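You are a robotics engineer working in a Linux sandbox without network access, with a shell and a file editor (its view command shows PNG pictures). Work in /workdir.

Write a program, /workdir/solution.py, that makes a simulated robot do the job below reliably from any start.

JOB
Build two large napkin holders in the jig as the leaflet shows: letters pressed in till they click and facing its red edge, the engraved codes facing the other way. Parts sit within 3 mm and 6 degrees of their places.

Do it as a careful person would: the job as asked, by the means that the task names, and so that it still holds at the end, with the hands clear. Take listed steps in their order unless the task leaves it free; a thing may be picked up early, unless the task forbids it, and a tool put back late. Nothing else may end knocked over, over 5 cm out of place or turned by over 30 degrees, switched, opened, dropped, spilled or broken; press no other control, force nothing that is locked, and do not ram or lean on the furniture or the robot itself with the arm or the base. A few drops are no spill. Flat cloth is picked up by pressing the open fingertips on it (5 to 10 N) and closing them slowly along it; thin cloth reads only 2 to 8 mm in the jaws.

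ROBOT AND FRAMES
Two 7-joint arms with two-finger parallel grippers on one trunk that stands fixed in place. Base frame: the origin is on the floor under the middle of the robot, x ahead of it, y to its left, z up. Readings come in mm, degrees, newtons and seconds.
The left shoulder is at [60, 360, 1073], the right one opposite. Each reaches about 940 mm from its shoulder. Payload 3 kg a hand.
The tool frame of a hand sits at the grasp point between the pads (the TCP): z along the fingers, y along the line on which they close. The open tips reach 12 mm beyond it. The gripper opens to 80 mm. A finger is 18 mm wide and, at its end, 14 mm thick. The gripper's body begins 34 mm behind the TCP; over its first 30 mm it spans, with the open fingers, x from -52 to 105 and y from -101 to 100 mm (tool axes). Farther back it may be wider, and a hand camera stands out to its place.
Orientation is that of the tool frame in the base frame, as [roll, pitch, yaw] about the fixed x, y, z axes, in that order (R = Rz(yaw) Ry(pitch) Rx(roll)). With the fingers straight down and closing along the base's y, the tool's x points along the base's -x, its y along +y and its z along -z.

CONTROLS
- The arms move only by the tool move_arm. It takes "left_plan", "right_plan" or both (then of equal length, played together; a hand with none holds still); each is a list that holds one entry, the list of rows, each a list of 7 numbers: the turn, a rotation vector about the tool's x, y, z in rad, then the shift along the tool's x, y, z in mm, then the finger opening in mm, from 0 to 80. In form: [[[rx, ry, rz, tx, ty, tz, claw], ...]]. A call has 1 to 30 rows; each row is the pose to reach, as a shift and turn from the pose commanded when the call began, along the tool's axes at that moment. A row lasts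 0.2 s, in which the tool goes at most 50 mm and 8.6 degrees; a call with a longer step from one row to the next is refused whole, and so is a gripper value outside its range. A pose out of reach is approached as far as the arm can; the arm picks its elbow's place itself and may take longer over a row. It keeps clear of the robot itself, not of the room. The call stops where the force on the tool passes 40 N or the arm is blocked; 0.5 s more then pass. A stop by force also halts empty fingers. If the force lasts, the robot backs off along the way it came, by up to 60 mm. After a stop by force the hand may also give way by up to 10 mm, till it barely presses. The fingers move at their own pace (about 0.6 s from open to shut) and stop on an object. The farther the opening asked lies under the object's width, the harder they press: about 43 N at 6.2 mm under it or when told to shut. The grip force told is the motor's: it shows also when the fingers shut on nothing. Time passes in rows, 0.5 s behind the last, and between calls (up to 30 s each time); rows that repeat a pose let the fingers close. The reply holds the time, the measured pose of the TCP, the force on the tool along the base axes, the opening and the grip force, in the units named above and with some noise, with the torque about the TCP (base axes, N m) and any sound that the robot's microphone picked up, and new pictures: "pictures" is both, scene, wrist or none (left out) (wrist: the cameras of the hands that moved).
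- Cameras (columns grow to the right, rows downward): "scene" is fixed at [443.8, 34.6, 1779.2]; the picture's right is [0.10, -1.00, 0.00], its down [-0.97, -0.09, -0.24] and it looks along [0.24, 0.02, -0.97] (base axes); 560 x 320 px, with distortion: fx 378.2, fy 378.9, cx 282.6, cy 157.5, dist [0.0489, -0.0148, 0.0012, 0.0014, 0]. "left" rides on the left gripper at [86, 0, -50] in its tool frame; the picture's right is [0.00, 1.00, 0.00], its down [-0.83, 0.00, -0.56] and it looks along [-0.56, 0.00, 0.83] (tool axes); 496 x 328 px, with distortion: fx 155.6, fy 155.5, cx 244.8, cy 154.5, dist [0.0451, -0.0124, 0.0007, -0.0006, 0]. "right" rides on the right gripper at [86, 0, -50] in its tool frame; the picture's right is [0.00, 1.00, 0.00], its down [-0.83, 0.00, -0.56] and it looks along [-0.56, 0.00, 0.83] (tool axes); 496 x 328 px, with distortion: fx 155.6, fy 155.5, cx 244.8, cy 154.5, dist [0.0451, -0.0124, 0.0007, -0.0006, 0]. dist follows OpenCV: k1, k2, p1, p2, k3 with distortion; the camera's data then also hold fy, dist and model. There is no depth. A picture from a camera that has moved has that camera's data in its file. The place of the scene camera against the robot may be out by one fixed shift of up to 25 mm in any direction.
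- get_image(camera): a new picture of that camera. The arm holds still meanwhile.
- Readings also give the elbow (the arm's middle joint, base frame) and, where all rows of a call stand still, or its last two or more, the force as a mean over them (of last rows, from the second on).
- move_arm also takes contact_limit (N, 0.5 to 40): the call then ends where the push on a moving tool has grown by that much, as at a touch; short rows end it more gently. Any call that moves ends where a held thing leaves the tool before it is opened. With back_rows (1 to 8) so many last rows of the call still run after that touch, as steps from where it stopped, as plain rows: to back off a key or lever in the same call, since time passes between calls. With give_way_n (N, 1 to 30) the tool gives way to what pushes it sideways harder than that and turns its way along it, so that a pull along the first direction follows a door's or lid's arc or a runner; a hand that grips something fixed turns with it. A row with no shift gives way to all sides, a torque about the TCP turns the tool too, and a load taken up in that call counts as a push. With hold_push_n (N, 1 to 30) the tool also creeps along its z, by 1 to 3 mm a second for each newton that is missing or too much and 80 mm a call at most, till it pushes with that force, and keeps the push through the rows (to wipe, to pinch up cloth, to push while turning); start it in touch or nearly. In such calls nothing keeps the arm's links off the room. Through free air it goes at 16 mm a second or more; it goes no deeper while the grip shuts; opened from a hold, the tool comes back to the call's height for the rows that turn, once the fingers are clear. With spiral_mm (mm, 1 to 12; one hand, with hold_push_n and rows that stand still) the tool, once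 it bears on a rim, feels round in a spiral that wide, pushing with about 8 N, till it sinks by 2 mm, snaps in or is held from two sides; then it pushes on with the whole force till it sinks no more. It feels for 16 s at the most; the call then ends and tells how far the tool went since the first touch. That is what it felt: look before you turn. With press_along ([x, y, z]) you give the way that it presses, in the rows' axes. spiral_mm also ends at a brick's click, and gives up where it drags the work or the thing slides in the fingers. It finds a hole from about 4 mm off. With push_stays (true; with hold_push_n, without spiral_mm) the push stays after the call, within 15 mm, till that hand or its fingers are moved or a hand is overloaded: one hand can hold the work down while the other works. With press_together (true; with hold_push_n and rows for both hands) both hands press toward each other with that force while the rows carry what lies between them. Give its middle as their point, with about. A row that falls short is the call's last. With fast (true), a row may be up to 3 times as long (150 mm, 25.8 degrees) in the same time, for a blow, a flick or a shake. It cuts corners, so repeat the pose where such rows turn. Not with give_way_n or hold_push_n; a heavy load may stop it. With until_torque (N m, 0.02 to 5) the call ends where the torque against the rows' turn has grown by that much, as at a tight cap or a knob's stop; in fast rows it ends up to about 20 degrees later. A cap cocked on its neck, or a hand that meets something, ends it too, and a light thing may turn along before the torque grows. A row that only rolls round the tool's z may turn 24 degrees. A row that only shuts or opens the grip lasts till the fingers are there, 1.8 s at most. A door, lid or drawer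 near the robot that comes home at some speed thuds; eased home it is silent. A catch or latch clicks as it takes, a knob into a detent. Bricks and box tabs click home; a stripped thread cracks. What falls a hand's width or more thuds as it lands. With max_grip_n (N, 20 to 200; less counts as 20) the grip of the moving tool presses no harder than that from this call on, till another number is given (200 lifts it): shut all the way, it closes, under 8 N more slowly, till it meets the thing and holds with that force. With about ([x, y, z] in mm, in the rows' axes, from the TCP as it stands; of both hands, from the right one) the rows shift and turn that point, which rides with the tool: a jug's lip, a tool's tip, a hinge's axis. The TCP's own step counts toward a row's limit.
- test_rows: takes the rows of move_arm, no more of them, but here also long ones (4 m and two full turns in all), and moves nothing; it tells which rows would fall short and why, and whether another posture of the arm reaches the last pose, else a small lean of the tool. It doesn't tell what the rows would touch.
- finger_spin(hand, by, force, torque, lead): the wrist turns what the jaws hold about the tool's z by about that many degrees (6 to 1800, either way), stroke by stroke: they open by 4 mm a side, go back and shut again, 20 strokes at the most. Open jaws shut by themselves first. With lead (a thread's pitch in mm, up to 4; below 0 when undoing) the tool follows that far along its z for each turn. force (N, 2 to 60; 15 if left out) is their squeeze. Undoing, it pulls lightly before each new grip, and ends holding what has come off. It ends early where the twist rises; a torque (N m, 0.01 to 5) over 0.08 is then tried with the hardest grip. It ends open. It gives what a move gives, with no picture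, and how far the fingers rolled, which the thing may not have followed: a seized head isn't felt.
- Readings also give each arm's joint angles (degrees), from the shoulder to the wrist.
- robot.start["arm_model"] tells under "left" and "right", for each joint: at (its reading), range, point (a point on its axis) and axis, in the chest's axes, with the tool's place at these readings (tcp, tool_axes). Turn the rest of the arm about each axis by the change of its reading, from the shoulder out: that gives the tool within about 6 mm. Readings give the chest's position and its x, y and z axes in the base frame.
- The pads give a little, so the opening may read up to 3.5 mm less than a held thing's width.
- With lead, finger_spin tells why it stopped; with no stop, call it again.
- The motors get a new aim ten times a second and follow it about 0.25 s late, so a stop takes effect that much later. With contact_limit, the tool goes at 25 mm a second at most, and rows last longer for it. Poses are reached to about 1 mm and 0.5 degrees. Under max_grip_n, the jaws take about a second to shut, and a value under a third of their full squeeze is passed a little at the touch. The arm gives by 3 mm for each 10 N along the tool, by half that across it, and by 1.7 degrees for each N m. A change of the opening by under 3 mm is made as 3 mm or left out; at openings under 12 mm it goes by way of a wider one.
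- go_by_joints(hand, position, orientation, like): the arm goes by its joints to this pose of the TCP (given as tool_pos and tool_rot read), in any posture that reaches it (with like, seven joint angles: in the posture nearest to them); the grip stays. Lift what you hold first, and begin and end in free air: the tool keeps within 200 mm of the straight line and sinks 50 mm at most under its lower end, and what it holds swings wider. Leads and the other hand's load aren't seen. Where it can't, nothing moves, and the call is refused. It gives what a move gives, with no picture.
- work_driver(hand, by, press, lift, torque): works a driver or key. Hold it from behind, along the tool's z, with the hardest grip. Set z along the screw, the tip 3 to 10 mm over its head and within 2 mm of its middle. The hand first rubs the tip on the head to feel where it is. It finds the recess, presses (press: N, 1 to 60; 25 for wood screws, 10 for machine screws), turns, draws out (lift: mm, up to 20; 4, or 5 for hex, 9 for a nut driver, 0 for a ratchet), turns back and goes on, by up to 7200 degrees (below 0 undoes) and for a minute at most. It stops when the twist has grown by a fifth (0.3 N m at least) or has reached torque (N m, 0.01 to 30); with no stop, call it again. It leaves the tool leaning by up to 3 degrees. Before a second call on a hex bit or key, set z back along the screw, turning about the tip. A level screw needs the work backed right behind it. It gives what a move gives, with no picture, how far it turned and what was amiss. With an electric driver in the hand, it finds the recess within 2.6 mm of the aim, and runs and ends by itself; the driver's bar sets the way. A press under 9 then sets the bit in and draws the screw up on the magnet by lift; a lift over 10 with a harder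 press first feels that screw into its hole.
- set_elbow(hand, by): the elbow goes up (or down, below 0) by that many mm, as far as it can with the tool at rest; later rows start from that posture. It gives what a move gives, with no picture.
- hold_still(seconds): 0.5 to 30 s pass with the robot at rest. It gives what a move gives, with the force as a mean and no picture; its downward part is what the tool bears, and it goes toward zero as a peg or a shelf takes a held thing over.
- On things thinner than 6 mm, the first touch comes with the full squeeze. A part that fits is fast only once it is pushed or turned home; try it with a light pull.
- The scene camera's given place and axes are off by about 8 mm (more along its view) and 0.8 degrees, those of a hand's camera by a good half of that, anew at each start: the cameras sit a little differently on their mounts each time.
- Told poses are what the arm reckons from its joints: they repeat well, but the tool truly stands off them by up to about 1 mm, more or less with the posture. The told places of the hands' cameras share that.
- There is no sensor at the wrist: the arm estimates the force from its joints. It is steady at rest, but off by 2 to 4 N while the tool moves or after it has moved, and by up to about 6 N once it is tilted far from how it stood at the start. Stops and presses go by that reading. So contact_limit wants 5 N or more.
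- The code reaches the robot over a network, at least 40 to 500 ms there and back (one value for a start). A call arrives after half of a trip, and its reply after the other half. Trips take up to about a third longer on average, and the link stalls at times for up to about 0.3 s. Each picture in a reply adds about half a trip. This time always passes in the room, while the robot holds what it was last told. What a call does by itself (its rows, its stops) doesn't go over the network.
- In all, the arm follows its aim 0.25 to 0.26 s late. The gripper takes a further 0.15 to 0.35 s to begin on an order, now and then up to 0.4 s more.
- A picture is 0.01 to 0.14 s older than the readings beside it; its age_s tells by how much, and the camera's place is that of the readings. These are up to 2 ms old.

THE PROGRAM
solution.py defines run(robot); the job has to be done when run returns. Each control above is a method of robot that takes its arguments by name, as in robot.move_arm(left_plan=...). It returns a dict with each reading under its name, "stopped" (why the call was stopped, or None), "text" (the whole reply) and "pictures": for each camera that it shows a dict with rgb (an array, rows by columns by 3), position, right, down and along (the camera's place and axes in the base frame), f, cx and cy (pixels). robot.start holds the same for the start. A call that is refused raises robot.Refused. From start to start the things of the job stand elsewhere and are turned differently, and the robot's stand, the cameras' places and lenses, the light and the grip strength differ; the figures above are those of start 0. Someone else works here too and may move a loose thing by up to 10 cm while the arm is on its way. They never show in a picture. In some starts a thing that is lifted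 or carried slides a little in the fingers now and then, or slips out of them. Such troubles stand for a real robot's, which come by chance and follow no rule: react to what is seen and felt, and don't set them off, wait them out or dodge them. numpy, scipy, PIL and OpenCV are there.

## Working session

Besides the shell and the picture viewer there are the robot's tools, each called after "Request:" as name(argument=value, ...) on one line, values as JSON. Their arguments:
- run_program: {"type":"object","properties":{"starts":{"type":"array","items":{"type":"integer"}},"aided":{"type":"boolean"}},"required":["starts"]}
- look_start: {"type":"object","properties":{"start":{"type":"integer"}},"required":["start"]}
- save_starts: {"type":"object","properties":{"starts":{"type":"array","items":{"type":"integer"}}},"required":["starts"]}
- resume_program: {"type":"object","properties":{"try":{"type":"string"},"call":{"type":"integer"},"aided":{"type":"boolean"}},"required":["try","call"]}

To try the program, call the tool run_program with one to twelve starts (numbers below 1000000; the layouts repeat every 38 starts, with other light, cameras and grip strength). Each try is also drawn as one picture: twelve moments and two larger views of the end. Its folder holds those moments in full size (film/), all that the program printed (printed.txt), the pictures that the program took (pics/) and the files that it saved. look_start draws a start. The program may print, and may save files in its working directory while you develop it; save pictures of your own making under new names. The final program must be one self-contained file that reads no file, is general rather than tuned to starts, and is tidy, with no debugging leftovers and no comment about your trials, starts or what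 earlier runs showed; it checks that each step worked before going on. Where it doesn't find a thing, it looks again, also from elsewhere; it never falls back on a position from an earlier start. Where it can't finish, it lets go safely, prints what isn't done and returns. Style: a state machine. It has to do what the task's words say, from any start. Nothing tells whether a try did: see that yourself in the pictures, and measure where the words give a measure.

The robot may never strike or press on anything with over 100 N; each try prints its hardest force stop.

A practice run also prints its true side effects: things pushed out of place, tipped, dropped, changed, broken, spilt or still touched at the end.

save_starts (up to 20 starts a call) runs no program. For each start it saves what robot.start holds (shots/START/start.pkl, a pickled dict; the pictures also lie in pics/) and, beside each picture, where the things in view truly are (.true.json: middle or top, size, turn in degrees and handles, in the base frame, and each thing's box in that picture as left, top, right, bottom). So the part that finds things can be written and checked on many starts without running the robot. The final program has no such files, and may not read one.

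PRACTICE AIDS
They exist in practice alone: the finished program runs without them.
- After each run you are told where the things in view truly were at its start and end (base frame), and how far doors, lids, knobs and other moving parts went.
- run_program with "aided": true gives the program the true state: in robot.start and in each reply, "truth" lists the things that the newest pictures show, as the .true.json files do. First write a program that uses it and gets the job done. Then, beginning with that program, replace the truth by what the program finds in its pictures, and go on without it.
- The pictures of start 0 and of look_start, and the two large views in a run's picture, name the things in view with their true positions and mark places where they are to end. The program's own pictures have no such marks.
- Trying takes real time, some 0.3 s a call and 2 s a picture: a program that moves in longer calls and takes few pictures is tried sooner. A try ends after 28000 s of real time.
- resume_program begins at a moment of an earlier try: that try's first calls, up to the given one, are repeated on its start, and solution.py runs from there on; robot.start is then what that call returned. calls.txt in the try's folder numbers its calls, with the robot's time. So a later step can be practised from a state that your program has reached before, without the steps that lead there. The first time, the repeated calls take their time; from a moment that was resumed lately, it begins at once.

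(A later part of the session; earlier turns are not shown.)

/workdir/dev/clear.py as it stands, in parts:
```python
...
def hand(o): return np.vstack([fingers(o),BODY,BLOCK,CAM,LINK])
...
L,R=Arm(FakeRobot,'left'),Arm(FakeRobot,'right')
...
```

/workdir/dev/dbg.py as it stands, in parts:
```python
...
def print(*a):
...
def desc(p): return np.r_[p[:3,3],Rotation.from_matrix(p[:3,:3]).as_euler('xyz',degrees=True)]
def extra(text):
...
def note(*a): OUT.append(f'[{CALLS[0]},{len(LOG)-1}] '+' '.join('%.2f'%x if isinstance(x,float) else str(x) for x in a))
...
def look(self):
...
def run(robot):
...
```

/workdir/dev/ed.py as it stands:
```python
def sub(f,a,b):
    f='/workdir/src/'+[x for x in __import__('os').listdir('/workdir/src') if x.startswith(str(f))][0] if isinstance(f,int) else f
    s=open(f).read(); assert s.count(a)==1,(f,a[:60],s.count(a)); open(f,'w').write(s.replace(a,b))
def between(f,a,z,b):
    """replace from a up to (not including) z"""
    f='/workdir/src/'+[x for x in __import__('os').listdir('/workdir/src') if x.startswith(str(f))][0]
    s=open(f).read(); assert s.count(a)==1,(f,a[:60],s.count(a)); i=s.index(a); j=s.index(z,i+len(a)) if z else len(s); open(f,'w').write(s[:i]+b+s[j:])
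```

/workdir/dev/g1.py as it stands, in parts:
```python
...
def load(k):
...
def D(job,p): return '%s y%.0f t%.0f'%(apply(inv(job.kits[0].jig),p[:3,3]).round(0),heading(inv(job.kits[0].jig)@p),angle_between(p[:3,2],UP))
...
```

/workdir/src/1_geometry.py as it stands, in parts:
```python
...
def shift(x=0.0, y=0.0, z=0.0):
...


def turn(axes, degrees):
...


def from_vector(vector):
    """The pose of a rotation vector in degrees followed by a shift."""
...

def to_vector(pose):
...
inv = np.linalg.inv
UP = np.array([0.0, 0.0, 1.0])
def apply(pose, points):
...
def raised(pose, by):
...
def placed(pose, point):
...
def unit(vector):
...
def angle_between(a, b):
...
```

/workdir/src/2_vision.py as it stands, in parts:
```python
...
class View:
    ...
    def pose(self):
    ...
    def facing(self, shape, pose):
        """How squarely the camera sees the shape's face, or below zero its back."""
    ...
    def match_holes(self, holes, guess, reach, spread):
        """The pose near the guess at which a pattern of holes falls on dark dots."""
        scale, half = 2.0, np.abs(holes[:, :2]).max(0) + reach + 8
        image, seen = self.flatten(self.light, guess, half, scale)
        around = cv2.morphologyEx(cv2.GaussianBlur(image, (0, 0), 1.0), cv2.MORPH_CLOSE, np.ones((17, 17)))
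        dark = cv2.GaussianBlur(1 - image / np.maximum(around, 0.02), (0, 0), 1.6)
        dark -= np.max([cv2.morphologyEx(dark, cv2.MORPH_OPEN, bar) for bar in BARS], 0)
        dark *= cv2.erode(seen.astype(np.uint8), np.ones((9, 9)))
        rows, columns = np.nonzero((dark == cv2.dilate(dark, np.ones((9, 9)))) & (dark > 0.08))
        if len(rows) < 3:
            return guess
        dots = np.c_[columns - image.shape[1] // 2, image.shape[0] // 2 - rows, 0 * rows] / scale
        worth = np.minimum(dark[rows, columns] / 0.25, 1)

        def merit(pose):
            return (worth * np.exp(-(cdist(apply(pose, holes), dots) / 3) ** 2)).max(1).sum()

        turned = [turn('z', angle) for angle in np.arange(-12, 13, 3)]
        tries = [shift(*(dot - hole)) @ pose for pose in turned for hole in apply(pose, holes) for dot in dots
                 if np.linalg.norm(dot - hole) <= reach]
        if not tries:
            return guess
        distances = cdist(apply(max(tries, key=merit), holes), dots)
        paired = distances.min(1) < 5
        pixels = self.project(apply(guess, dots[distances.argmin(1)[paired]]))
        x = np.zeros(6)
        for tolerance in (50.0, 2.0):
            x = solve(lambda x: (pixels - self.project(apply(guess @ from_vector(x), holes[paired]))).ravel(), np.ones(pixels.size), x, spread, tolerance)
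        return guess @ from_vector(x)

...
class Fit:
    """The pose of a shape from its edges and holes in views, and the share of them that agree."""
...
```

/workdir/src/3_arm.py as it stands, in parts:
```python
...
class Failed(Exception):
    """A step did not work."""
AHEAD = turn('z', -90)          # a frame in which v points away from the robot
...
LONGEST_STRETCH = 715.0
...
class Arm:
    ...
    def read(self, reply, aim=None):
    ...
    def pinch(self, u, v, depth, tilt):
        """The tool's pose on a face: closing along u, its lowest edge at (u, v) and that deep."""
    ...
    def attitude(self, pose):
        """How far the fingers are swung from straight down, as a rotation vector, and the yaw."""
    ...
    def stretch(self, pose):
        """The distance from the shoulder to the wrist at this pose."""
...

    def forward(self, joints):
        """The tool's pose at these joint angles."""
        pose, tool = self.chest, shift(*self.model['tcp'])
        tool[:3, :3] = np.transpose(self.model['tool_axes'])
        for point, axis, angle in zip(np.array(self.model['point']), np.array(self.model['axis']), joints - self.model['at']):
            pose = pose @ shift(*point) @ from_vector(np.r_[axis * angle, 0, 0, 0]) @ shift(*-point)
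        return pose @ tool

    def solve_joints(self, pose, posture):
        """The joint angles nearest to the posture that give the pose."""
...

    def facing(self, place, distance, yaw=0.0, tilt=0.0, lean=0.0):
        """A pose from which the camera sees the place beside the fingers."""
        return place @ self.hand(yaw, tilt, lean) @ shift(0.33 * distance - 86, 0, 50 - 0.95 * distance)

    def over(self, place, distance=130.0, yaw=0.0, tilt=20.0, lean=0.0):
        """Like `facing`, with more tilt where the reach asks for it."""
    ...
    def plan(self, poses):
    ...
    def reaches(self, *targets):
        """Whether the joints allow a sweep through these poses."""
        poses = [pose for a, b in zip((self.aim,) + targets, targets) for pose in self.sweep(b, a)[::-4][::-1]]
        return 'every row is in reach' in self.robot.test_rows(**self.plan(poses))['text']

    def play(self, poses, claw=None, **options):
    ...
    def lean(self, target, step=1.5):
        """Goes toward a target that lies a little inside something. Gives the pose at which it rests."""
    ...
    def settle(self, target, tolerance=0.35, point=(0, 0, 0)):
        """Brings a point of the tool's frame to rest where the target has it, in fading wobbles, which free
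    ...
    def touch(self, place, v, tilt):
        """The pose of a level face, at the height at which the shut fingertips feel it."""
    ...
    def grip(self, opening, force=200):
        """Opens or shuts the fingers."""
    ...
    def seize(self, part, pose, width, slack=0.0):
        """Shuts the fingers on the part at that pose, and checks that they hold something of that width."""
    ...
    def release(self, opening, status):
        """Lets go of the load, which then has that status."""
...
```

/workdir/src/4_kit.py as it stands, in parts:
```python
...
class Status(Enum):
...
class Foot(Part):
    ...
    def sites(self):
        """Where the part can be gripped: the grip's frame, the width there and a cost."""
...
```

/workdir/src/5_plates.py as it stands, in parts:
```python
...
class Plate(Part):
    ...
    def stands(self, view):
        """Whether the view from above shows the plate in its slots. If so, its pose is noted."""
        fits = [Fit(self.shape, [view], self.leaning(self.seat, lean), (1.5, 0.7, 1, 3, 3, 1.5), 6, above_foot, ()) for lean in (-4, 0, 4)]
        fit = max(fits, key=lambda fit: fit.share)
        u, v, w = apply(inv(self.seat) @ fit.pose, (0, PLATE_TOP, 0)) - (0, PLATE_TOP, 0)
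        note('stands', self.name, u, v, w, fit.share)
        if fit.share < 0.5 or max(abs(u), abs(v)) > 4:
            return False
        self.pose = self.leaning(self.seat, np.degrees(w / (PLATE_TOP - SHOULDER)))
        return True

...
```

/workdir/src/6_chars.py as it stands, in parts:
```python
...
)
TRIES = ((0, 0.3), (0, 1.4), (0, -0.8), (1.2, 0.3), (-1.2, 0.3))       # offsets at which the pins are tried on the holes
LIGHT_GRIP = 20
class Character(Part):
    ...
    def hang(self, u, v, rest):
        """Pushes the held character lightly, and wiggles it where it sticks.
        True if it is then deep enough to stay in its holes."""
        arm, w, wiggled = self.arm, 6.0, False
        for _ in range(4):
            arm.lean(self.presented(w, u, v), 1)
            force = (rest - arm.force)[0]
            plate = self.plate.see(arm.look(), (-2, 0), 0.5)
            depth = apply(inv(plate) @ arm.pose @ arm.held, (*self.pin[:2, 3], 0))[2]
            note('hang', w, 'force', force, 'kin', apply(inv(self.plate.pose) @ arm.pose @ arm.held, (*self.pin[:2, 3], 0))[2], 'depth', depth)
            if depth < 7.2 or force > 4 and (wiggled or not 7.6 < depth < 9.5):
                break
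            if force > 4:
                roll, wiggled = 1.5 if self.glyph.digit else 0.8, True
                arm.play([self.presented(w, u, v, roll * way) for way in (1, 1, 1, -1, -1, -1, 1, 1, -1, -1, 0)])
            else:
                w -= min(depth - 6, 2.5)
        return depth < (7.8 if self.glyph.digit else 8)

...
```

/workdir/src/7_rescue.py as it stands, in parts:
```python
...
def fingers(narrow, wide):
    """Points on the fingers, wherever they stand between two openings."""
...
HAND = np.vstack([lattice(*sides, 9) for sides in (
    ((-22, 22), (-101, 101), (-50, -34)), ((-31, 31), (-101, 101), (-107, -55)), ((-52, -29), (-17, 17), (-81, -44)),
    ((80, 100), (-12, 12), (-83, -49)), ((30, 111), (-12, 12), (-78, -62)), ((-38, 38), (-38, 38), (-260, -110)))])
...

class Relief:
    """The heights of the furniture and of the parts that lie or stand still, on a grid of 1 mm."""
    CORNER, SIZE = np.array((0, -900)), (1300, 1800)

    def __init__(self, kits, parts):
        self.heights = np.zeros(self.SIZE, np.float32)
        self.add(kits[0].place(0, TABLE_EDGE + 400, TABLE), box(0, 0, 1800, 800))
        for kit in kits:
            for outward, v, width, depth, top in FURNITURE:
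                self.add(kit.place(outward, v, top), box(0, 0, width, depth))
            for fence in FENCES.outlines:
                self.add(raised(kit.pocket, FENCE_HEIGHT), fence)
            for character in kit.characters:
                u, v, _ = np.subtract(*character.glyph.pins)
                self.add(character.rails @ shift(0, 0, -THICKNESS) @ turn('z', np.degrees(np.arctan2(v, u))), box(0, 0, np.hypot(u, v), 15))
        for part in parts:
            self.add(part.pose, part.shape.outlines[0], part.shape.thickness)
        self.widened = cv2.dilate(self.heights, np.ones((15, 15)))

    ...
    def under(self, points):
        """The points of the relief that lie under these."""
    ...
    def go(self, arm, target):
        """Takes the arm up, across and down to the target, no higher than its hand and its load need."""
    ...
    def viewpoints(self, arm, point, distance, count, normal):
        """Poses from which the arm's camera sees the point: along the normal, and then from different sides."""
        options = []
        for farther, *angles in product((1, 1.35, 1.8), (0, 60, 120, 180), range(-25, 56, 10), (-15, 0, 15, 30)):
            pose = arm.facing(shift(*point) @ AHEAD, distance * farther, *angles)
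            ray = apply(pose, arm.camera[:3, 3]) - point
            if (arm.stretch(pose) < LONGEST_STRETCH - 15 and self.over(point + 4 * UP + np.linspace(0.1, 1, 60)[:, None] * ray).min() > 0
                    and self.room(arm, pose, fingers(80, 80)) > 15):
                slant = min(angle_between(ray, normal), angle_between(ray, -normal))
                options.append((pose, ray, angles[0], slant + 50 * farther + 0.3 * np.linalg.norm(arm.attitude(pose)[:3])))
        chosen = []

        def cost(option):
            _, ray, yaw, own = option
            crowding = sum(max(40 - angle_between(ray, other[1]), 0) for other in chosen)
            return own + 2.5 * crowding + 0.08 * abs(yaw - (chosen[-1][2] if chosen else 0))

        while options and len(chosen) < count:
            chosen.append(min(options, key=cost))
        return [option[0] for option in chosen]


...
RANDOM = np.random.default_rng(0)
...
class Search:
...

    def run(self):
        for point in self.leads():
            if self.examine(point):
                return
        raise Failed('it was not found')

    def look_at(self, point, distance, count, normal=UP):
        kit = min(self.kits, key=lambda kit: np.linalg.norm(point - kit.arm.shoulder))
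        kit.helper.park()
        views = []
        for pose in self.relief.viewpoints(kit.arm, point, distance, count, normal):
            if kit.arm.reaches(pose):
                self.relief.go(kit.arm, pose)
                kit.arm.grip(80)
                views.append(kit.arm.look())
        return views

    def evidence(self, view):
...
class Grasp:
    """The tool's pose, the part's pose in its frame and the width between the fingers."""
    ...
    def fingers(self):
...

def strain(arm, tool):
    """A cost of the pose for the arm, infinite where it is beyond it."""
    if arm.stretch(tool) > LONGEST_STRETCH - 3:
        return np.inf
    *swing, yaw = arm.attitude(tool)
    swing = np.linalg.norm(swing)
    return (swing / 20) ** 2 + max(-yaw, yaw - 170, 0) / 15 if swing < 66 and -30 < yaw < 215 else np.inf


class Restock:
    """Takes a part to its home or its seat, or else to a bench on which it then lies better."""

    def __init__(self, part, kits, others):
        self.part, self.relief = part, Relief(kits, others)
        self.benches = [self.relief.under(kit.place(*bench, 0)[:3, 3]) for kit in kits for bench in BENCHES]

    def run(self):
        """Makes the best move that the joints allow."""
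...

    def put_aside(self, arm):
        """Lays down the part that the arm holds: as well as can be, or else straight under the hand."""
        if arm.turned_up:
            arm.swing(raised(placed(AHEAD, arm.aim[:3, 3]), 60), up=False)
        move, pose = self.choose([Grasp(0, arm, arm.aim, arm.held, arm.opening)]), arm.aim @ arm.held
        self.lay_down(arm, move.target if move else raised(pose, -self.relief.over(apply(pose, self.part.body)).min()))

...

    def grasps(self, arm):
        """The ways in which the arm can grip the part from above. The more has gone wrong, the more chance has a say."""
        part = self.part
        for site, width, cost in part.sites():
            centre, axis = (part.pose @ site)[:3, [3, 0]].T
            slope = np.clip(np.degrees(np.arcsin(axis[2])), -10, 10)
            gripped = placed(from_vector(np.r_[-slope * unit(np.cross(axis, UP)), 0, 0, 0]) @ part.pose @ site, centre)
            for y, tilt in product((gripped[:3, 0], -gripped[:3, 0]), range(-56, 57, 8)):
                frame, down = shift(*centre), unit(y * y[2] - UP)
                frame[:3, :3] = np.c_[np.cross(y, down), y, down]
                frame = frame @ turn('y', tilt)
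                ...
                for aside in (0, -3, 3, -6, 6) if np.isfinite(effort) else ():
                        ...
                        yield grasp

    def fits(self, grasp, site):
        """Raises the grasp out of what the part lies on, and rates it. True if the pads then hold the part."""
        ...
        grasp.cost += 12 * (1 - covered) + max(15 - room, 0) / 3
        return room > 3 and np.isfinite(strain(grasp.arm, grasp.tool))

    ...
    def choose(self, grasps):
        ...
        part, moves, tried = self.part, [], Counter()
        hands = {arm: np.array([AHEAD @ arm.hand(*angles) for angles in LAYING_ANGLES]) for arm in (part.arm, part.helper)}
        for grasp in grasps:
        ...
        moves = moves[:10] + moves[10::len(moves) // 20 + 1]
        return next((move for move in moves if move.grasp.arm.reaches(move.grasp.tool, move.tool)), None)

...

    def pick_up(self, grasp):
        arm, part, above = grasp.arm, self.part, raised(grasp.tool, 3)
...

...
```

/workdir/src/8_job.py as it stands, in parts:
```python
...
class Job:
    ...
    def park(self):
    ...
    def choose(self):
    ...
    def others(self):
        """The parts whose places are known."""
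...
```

View /workdir/v/a.png

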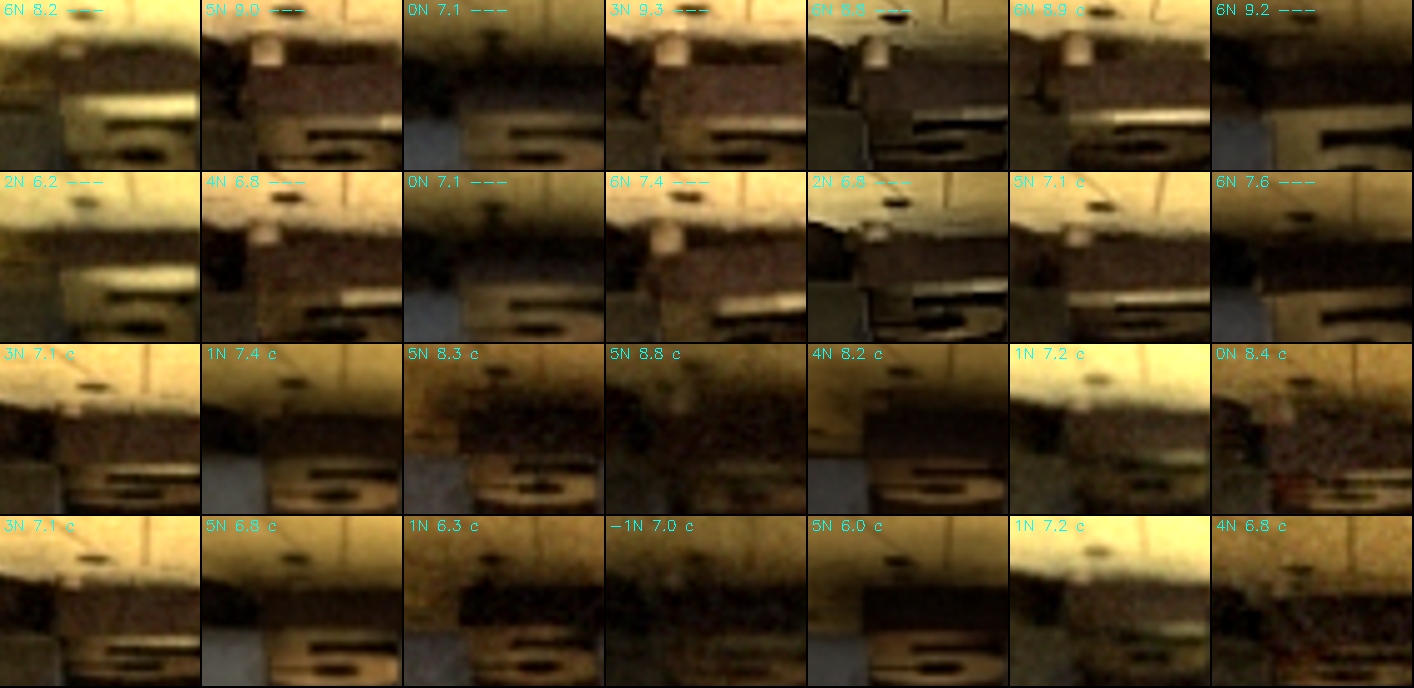

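```bash
cd /workdir; for k in _N _last_8 ; do for r in 074 077; do python3 dev/sum1.py $r all | grep -E "$k\+*:" | grep -v SEARCH | cut -c1-150 | sed -E 's/^ *(l|r)[a-zA-Z_8]*\+*: \|[0-9]+/\1/' | tr '\n' ';' | sed -E 's/  */ /g; s/\(0.0,0.3\)//g; s/ [0-9.]+\// /g'; echo; done; echo; done
```

```text
 left_N: !lost <86 INST it slipped out of the left hand>;r 3N 7.1 P17c;l 1N 7.1 P19c;l 1N 8.5 2N 6.3 P19c;r 2N 7.4 4N 7.3 6N 7.6 P15c;l 2N 7.5 4N 7.5 6N 7.7 5N 7.7 P15c;r -1N 8.9 2N 7.5 4N 7.6 P14c;l 5N 8.6 2N 7.6 3N 6.0 P24c;r 2N 7.0 P17c;l 0N 7.0 P21c;l 1N 6.5 P21c;r 0N 7.1 P17c; left_N: !lost <78 INST it slipped out of the left hand>;l 3N 6.5 P18c;r 4N 9.4 6N 8.0 6N 7.8 P15c;l -0N 6.4 P16c;r 1N 7.9 4N 7.5 6N 7.9 6N 7.7 P16c;l 3N 8.0 5N 7.8 4N 7.5 P17c;r 6N 8.8 4N 7.7 P17c;l 2N 7.0 P16c;r -0N 7.9 1N 7.8 4N 7.7 4N 7.4 P15c;
l 2N 8.3 3N 7.2 5N 7.5 P17c;r 2N 7.8 5N 8.1 5N 8.2 |132(0.0,1.4) 2N 8.1 6N 8.3 4N 8.6 8N 8.4 |137(0.0,-0.8) 8N 9.4 4N 7;l 2N 7.6 4N 7.5 6N 7.8 5N 7.8 P19c;r 2N 7.1 P14c;

l 4N 6.5 P16c;r 2N 6.9 P17c;l 4N 7.2 P18c;l 1N 6.7 P13c;r 2N 6.6 P16c;l 2N 6.8 P14c;r 2N 6.7 P14c;l 5N 6.5 P17c;r 2N 7.0 P15c;l 4N 7.1 P13c;l 1N 6.7 P15c;r 3N 6.8 P15c;l 5N 7.0 P19c;l 5N 6.7 P16c; right_last_8: !lost <103 INST it slipped out of the right hand>;l 1N 6.4 P14c; right_last_8: <103 INST it has slid in the fingers> !lost <103 RECO it slipped out of the right hand>;l 2N 6.7 P16c;r 2N 6.9 P16c;l 4N 6.8 P16c;r -1N 6.8 P18c;
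l 2N 6.7 P17c;r 2N 6.7 P17c;l 3N 6.8 P16c;r 3N 6.9 P18c;
```

```bash
cd /workdir; cat > dev/g9.py <<'E'
exec(open('/workdir/dev/g1.py').read().split('def one')[0])
for k in [int(a) for a in sys.argv[1:]]:
    s,job,part=load(k); part.pose=POSES[k]; r=Restock(part,job.kits,job.others()); print('##',k,part.name,D(job,part.pose))
    for wide in (15,9,5):
        r.relief.widened=cv2.dilate(r.relief.heights,np.ones((wide,wide))); rec=[]
        room=r.relief.room
        def spy(arm,pose,more=HAND[:0]):
            x=room(arm,pose); rec.append((x,arm.side,arm.attitude(pose)[[0,1,3]].round(),apply(inv(job.kits[0].jig),apply(pose,(0,0,12))).round())); return x
        r.relief.room=spy
        G=[g for arm in (part.arm,part.helper) for g in r.grasps(arm)]; r.relief.room=room
        print(wide,len(G),len(rec),*(['%.1f %s %s %s'%x for x in sorted(rec,key=lambda x:-x[0])[:2]]))
E
python3 dev/g9.py 0 1 4 29 35 37; python3 - <<'E'
exec(open('/workdir/dev/lib.py').read())
exec(open('/workdir/dev/clear.py').read())
def bend(arm,pose):
    to=(arm.shoulder-pose[:3,3])@pose[:3,:3]; wrist=apply(pose,(0,0,-207)); r=wrist-arm.shoulder; d=np.linalg.norm(r)
    return np.degrees(np.arctan2(-r[2],np.hypot(*r[:2]))),d
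for arm in (L,):
    print(np.array(arm.model['point']).round(),np.array(arm.model['axis']).round(2),arm.model['at'],sep='\n')
E
```

```text
## 0 left first 8 [-117.   -8.   49.] y115 t152
15 0 12 -17.7 left [ 1. 16. -5.] [-116.   -7.   48.] -17.7 left [  1.  16. 175.] [-116.   -7.   48.]
9 0 12 -16.1 left [ 1. 16. -5.] [-116.   -4.   47.] -16.1 left [  1.  16. 175.] [-116.   -4.   47.]
5 0 12 -15.3 left [ 1. 16. -5.] [-116.   -7.   48.] -15.3 left [  1.  16. 175.] [-116.   -7.   48.]
## 1 left 5 [-109. -101.   -2.] y-110 t179
15 0 284 -55.9 left [-37. -31. 130.] [-106.  -97.    5.] -55.9 right [-37. -31.  50.] [-106.  -97.    5.]
9 0 284 -50.1 left [-37. -31. 130.] [-106.  -97.    5.] -50.1 right [-37. -31.  50.] [-106.  -97.    5.]
5 0 284 -50.1 left [-37. -31. 130.] [-106.  -97.    5.] -50.1 right [-37. -31.  50.] [-106.  -97.    5.]
## 4 right 5 [ 81. -67.  -8.] y20 t180
15 0 124 2.3 right [  2. -24. 175.] [ 81. -60.  -3.] 2.3 left [  2. -24. 185.] [ 81. -60.  -3.]
9 7 124 11.7 right [  1. -16. 175.] [ 82. -69.  -6.] 11.7 right [ -3. -16. 190.] [ 82. -69.  -6.]
5 10 124 16.3 right [  1. -16. 175.] [ 82. -69.  -6.] 11.7 right [  1. -16. 175.] [ 82. -66.  -6.]
## 29 left N [-157.  -69.    5.] y80 t4
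15 0 605 -15.3 left [ 19. -53.  20.] [-157.  -67.    3.] -15.3 right [ 19. -53. -20.] [-157.  -67.    3.]
9 1 605 3.6 left [-10. -12. 140.] [-160.  -73.    0.] -8.4 left [ 16. -45.  20.] [-157.  -69.   -0.]
5 4 605 31.4 left [ -7. -14. 155.] [-158.  -71.    0.] 31.4 left [ -7. -14. 155.] [-159.  -74.    0.]
## 35 right drilled plate [-317.    2.   52.] y4 t0
15 0 40 -7.8 left [ -0.  -0. 184.] [-354.  -60.   46.] -9.7 left [-0. -0.  4.] [-354.  -60.   46.]
9 0 40 -6.0 left [  1.  -8. 184.] [-354.  -59.   45.] -7.8 left [ -0.  -0. 184.] [-354.  -60.   46.]
5 3 40 9.1 left [-1.  8.  4.] [-354.  -60.   47.] 9.1 left [ -1.   8. 184.] [-354.  -60.   47.]
## 37 left first 8 [-129.  -44.   11.] y64 t86
15 0 264 -0.4 left [ -1. -48.  -1.] [-129.  -41.   13.] -0.9 left [  2. -48.  -1.] [-129.  -41.   13.]
9 0 264 -0.4 left [ -1. -48.  -1.] [-129.  -41.   13.] -0.4 left [  2. -48.  -1.] [-129.  -41.   13.]
5 0 264 -0.0 left [ -1. -32. 179.] [-129.  -48.    6.] -0.2 left [  3. -32. 179.] [-129.  -48.    6.]Traceback (most recent call last):
  File "<stdin>", line 7, in <module>
TypeError: print() got an unexpected keyword argument 'sep'
```

```bash
cd /workdir; cat > dev/g10.py <<'E'
exec(open('/workdir/dev/clear.py').read())
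def bend(self,pose):
    wrist=apply(pose,(0,0,-207)); reach=wrist-self.shoulder; d=min(self.stretch(pose),719)
    dip=np.arctan2(-reach[2],np.hypot(*reach[:2]))+np.arccos((393**2+d*d-327**2)/(2*393*d))
    h=unit(reach*(1,1,0))
    return np.degrees(np.arctan2(-pose[2,2],pose[:3,2]@h)-dip), np.degrees(np.arcsin(pose[:3,2]@np.cross(UP,h)))
for x,y,z in ((483,220,755),(583,180,755),(700,60,755),(800,300,800)):
  for yaw,tilt in ((0,-30),(0,0),(0,20),(0,40),(90,45),(90,-35)):
    pose=shift(x,y,z)@AHEAD@turn('z',yaw)@L.hand(0,tilt); q=L.solve_joints(pose,np.array((20,30,0,120,0,45,-140+yaw)))
    print((x,y,z),yaw,tilt,np.array(bend(L,pose)).round(),q.round(),'%.0f'%L.stretch(pose))
E
python3 dev/g10.py
```

```text
(483, 220, 755) 0 -30 [62. -7.] [   5.   33.   11.  124.    2.   53. -167.] 478
(483, 220, 755) 0 0 [26. -0.] [  13.   25.    3.  145.   -8.   10. -156.] 374
(483, 220, 755) 0 20 [0. 7.] [  40.   31.  -18.  153.   -2.  -20. -153.] 332
(483, 220, 755) 0 40 [-27.  16.] [  74.   46.  -42.  154.    0.  -31. -130.] 323
(483, 220, 755) 90 45 [56. 36.] [ 44.  34. -13. 127. -39.  53. -26.] 452
(483, 220, 755) 90 -35 [ 18. -35.] [ -35.   36.   45.  142.   52.   13. -138.] 366
(583, 180, 755) 0 -30 [75. -8.] [  10.   45.    7.   99.    4.   65. -166.] 583
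(583, 180, 755) 0 0 [36. -0.] [  14.   34.    4.  124.   -6.   22. -157.] 478
(583, 180, 755) 0 20 [11.  7.] [  35.   36.  -17.  133.  -20.   -7. -137.] 431
(583, 180, 755) 0 40 [-15.  16.] [  59.   50.  -35.  137.    0.  -31. -137.] 413
(583, 180, 755) 90 45 [67. 37.] [ 43.  46. -14. 105. -32.  60. -36.] 553
(583, 180, 755) 90 -35 [ 26. -35.] [ -14.   39.   28.  123.   49.   23. -128.] 463
(700, 60, 755) 0 -30 [106. -11.] [  19.   83.   11.   27.   -0.   96. -157.] 730
(700, 60, 755) 0 0 [55. -0.] [  22.   53.    4.   85.   -4.   42. -153.] 629
(700, 60, 755) 0 20 [29.  9.] [  31.   50.   -7.   99.  -16.   14. -137.] 579
(700, 60, 755) 0 40 [ 4. 19.] [ 33.  52. -13.  94. -96.   7. -58.] 554
(700, 60, 755) 90 45 [101.  35.] [ 41.  79. -15.  40. -21.  89. -50.] 714
(700, 60, 755) 90 -35 [ 36. -33.] [  -3.   57.   28.   93.   25.   28. -100.] 599
(800, 300, 800) 0 -30 [111.  -2.] [   3.   79.    3.   27.   -0.   96. -176.] 771
(800, 300, 800) 0 0 [63. -0.] [   3.   55.    2.   75.   -2.   50. -174.] 658
(800, 300, 800) 0 20 [33.  2.] [   2.   49.    2.   94.   -9.   18. -168.] 599
(800, 300, 800) 0 40 [6. 4.] [  13.   52.  -16.  100.  -34.  -13. -136.] 568
(800, 300, 800) 90 45 [81. 43.] [ 25.  68. -19.  58. -27.  71. -62.] 691
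(800, 300, 800) 90 -35 [ 64. -35.] [ -13.   59.   16.   72.   26.   56. -111.] 662
```

```bash
cd /workdir; python3 - <<'E'
exec(open('/workdir/dev/ed.py').read())
sub(3,'''    def forward(self, joints):''','''    def bend(self, pose):
        """How far the wrist is bent down from the forearm at this pose, with the elbow up."""
        reach, stretch = apply(pose, (0, 0, -207)) - self.shoulder, min(self.stretch(pose), LONGEST_STRETCH)
        dip = np.arctan2(-reach[2], np.hypot(*reach[:2])) + np.arccos((393 ** 2 + stretch ** 2 - 327 ** 2) / (2 * 393 * stretch))
        return np.degrees(np.arctan2(-pose[2, 2], pose[:2, 2] @ unit(reach[:2])) - dip) - 14

    def forward(self, joints):''')
sub(3,'''    def facing(self, place, distance, yaw=0.0, tilt=0.0, lean=0.0):
        """A pose from which the camera sees the place beside the fingers."""
        return place @ self.hand(yaw, tilt, lean) @ shift(0.33 * distance - 86, 0, 50 - 0.95 * distance)
''','''    def facing(self, place, distance, yaw=0.0, tilt=0.0, lean=0.0, aside=0.0):
        """A pose from which the camera sees the place beside the fingers, or by an angle aside of there."""
        x, y, z = apply(turn('x', aside), (0.33 * distance, 0, -0.95 * distance))
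        return place @ self.hand(yaw, tilt, lean) @ shift(x - 86, y, z + 50)
''')
sub(3,'''        return 'every row is in reach' in self.robot.test_rows(**self.plan(poses))['text']
''','''        text = self.robot.test_rows(**self.plan(poses))['text']  # note
        if 'every row is in reach' not in text: note('unreached', len(targets), self.attitude(targets[-1]).round(), extra(text)[:110])
        return 'every row is in reach' in text  # note
        return 'every row is in reach' in self.robot.test_rows(**self.plan(poses))['text']
''')
# plates
sub(5,"if fit.share < 0.5 or max(abs(u), abs(v)) > 4:","if fit.share < 0.5 or abs(u) > 7 or not -7 < v < 4.5:")
# chars
sub(6,"TRIES = ((0, 0.3), (0, 1.4), (0, -0.8), (1.2, 0.3), (-1.2, 0.3))       # offsets at which the pins are tried on the holes",
"""TRIES = (                       # offsets at which the pins are tried on the holes
    (0, 0.2), (0, -1.0), (0, 1.4), (0, -2.2), (0, 2.6), (0, -3.4), (1.2, 0.2), (-1.2, 0.2))""")
sub(6,"""            if depth < 7.2 or force > 4 and (wiggled or not 7.6 < depth < 9.5):
                break""","""            if depth < 7.2 or force > 4 and (wiggled or not 7.6 < depth < (8.5 if digit else 9.5)):
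                break""")
sub(6,"""        arm, w, wiggled = self.arm, 6.0, False
""","""        arm, digit, w, wiggled = self.arm, self.glyph.digit, 6.0, False
""")
sub(6,"roll, wiggled = 1.5 if self.glyph.digit else 0.8, True","roll, wiggled = 1.5 if digit else 0.8, True")
sub(6,"return depth < (7.8 if self.glyph.digit else 8)","return depth < (7.6 if digit else 8.2)")
# rescue
between(7,'def strain(arm, tool):','class Restock','')
sub(7,'''class Relief:
''','''def strain(arm, tool):
    """A cost of the pose for the arm, infinite where it is beyond it."""
    if arm.stretch(tool) > LONGEST_STRETCH - 3:
        return np.inf
    *swing, yaw = arm.attitude(tool)
    swing, bend = np.linalg.norm(swing), arm.bend(tool)
    if swing > 66 or bend < -16 or not -30 < yaw < 215:
        return np.inf
    return (swing / 20) ** 2 + max(-yaw, yaw - 170, 0) / 15 + max(8 - bend, 0) / 3


class Relief:
''')
sub(7,"np.ones((15, 15)))","np.ones((9, 9)))")
between(7,"        for farther, *angles in product((1, 1.35, 1.8)","        chosen = []",'''        for farther, yaw, tilt, aside in product((1, 1.35, 1.8), (0, 60, 120, 180), range(-25, 46, 10), (-40, -20, 0, 20, 40)):
            pose = arm.facing(shift(*point) @ AHEAD, distance * farther, yaw, tilt, 0, aside)
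            ray, effort = apply(pose, arm.camera[:3, 3]) - point, strain(arm, pose)
            if (np.isfinite(effort) and self.over(point + 4 * UP + np.linspace(0.1, 1, 60)[:, None] * ray).min() > 0
                    and self.room(arm, pose, fingers(80, 80)) > 15):
                slant = min(angle_between(ray, normal), angle_between(ray, -normal))
                options.append((pose, ray, yaw, slant + 50 * farther + 3 * effort + abs(aside) / 10))
''')
sub(7,'''            if kit.arm.reaches(pose):
                self.relief.go(kit.arm, pose)
                kit.arm.grip(80)
                views.append(kit.arm.look())
''','''            if kit.arm.reaches(pose):
                self.relief.go(kit.arm, pose)
                kit.arm.grip(80)
                views.append(kit.arm.look())
''')
between(7,'''    def run(self):
        """Makes the best move''','    def put_aside','''    def run(self):
        """Makes the best move that the joints allow."""
        for arm in self.arms:
            arm.park()
        move = self.choose(self.grasps())
        if not move:
            return self.nudge()
        grasp = move.grasp
        note('move', grasp.arm.side, grasp.width, grasp.cost, move.cost, grasp.arm.attitude(grasp.tool)[[0, 1, 3]].round(), grasp.arm.attitude(move.tool)[[0, 1, 3]].round(), desc(inv(self.part.kit.jig) @ move.target).round(), move.entry)
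        self.pick_up(grasp)
        if move.entry:
            self.measure_hold(grasp.arm)
            self.relief.go(grasp.arm, raised(move.target, 25) @ inv(grasp.arm.held))
        else:
            self.lay_down(grasp.arm, move.target)

''')
sub(7,"        self.part, self.relief = part, Relief(kits, others)\n","        self.part, self.arms, self.relief = part, (part.arm, part.helper), Relief(kits, others)\n")
between(7,"    def grasps(self, arm):","    def fits(self",'''    def grasps(self, way=(0, 0, 0)):
        """The ways to grip the part from above, if it were shifted that way. The more has gone wrong, the more chance has a say."""
        part, found = self.part, []
        for arm, (site, width, cost) in product(self.arms, part.sites()):
            pose = shift(*way) @ part.pose @ site
            centre, axis = pose[:3, 3], pose[:3, 0]
            slope = np.clip(np.degrees(np.arcsin(axis[2])), -10, 10)
            gripped = placed(from_vector(np.r_[-slope * unit(np.cross(axis, UP)), 0, 0, 0]) @ pose, centre)
            for y, tilt in product((gripped[:3, 0], -gripped[:3, 0]), range(-56, 57, 8)):
                frame, down = shift(*centre), unit(y * y[2] - UP)
                frame[:3, :3] = np.c_[np.cross(y, down), y, down]
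                frame = frame @ turn('y', tilt)
                effort = cost + abs(slope) / 4 + strain(arm, frame @ shift(0, 0, -12)) + RANDOM.normal(0, max(part.failures + part.moves / 2 - 3, 0))
                for aside in (0, -3, 3, -6, 6) if np.isfinite(effort) else ():
                    grasp = Grasp(effort + abs(aside) / 3, arm, frame @ shift(aside, 0, -9), gripped @ inv(site), width)
                    found += [grasp] * self.fits(grasp, gripped)
        return found

''')
sub(7,"        return room > 3 and np.isfinite(strain(grasp.arm, grasp.tool))","        return bool(room > 3 and np.isfinite(strain(grasp.arm, grasp.tool)))")
sub(7,"for arm in (part.arm, part.helper)}","for arm in self.arms}")
sub(7,"if move.grasp.arm.reaches(move.grasp.tool, move.tool)), None)","if move.grasp.arm.reaches(raised(move.grasp.tool, 50), move.grasp.tool, move.tool)), None)")
between(7,"    def pick_up(self, grasp):",None,'''    def nudge(self):
        """Drags the part with the shut fingertips to where there is room to grip it."""
        part, drags = self.part, []
        body = apply(part.pose, part.body)
        top = np.r_[body[body[:, 2] > np.percentile(body[:, 2], 70), :2].mean(0), body[:, 2].max()]
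        for distance, angle in product((20, 45), range(0, 360, 45)):
            way = apply(turn('z', angle + RANDOM.uniform(-15, 15) * (part.moves > 2)), (distance, 0, 0))
            clearances = [self.relief.over(body + k * way).min() for k in np.linspace(0, 1, 10)]
            if min(clearances) > min(clearances[0], 0) - 2.5 and clearances[-1] < 20:
                left = min([grasp.cost for grasp in self.grasps(way - max(clearances[-1], 0) * UP)] + [60])
                for arm, yaw, tilt in product(self.arms, range(0, 181, 45), range(-32, 49, 8)):
                    place = shift(*top) @ AHEAD @ turn('z', arm.sign * yaw)
                    poses = [shift(*k * way) @ place @ arm.pinch(0, 0, 0, tilt) for k in (0, 0.5, 1)]
                    effort = max(strain(arm, pose) for pose in poses)
                    if np.isfinite(effort) and min(self.relief.room(arm, pose, fingers(0, 0) - (0, 0, 4)) for pose in poses) > 3:
                        drags.append((left + effort + distance / 10, arm, place, tilt, way))
        for _, arm, place, tilt, way in sorted(drags, key=lambda drag: drag[0])[:10]:
            tips = arm.pinch(0, 0, 0, tilt)
            if arm.reaches(raised(place, 50) @ tips, place @ tips, shift(*way) @ place @ tips):
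                note('nudge', arm.side, arm.attitude(place @ tips)[[0, 1, 3]].round(), way.round())
                arm.grip(0)
                self.relief.go(arm, raised(place, 12) @ tips)
                pressed = raised(arm.touch(place, 0, tilt), -1.5) @ tips
                arm.lean(pressed)
                arm.lean(shift(*way) @ pressed, 3)
                part.pose = shift(*way) @ part.pose
                return arm.move(raised(arm.aim, 30))
        raise Failed('there is no room to grip it')

    def pick_up(self, grasp):
        arm, above = grasp.arm, raised(grasp.tool, 3)
        arm.grip(min(grasp.width + 11, 80))
        self.relief.go(arm, raised(above, 20))
        arm.move(above, step=8)
        arm.settle(above, 0.5)
        arm.lean(raised(arm.aim, -3))
        arm.seize(self.part, grasp.tool @ grasp.held, grasp.width, 0.25 * grasp.width)
        arm.move(raised(arm.aim, 16), step=4)

    def measure_hold(self, arm):
        fit = Fit(self.part.shape, [arm.look()], arm.pose @ arm.held, (3, 4, 8, 3, 3, 0.6), 6)
        note('in hand', to_vector(inv(arm.pose @ arm.held) @ fit.pose), fit.share)
        if fit.share > 0.7:
            arm.held = inv(arm.pose) @ fit.pose

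    def lay_down(self, arm, target):
        self.relief.go(arm, raised(target, 14) @ inv(arm.held))
        self.measure_hold(arm)
        above = raised(target, 9) @ inv(arm.held)
        arm.settle(above, 0.4)
        arm.lean(raised(arm.aim, -9), 1)
        note('laid', (arm.pose - above)[2, 3] + 9, arm.force)
        arm.release(arm.opening + 12, Status.ASTRAY)
        arm.move(raised(arm.aim, 35), step=8)
''')
E
sed -i 's/G=\[g for arm in (part.arm,part.helper) for g in r.grasps(arm)\]/G=r.grasps()/' dev/g1.py
cat > dev/g11.py <<'E'
exec(open('/workdir/dev/g1.py').read().split('def one')[0])
def one(a):
    F,cy,out,v=a; res=[]
    s,job,part=load(0); d=shift(F+200.5,cy)[:3,3]-job.kits[0].jig[:3,3]*(1,1,0); d=shift(*(d*(1,1,0)))
    for k in job.kits: k.jig=d@k.jig; k.pocket=d@k.pocket
    for p in job.parts:
        p.pose=d@p.pose; p.home=d@p.home
        if isinstance(p,Character): p.rails=d@p.rails
    r=Restock(part,job.kits,job.others())
    for yaw in (0,45,90):
        part.pose=shift(*r.relief.under(job.kits[0].place(out,v,0)[:3,3]))@AHEAD@turn('yz',(180,yaw)); m=r.choose(r.grasps())
        res.append(m.cost if m else 99)
    return np.round(res)
B=eval(sys.argv[1]); LY=((505,105),(505,-95),(655,-45))
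R=Pool(2).map(one,[(*l,*b) for b in B for l in LY])
for i,b in enumerate(B): print(b,*R[3*i:3*i+3])
E
time python3 dev/g11.py "[(222,-222),(0,-222),(222,-170),(222,-60),(105,-240),(200,-240),(315,0),(285,0),(345,22),(400,-150),(230,10)]"
```

```text
(222, -222) [49. 60. 55.] [68. 62. 64.] [62. 67. 57.]
(0, -222) [64. 70. 64.] [64. 64. 64.] [65. 70. 64.]
(222, -170) [67. 80. 60.] [68. 73. 68.] [69. 78. 61.]
(222, -60) [77. 86. 74.] [77. 86. 74.] [77. 86. 74.]
(105, -240) [55. 64. 58.] [64. 64. 65.] [68. 69. 64.]
(200, -240) [50. 60. 56.] [66. 62. 66.] [64. 58. 58.]
(315, 0) [57. 71. 71.] [58. 69. 65.] [76. 73. 69.]
(285, 0) [57. 71. 71.] [58. 71. 65.] [76. 73. 68.]
(345, 22) [69. 71. 71.] [67. 69. 71.] [76. 75. 69.]
(400, -150) [99 99 99] [99 99 99] [99 99 99]
(230, 10) [74. 86. 77.] [74. 86. 77.] [99 99 99]
real	0m53.197s
user	1m38.444s
sys	0m0.681s
```

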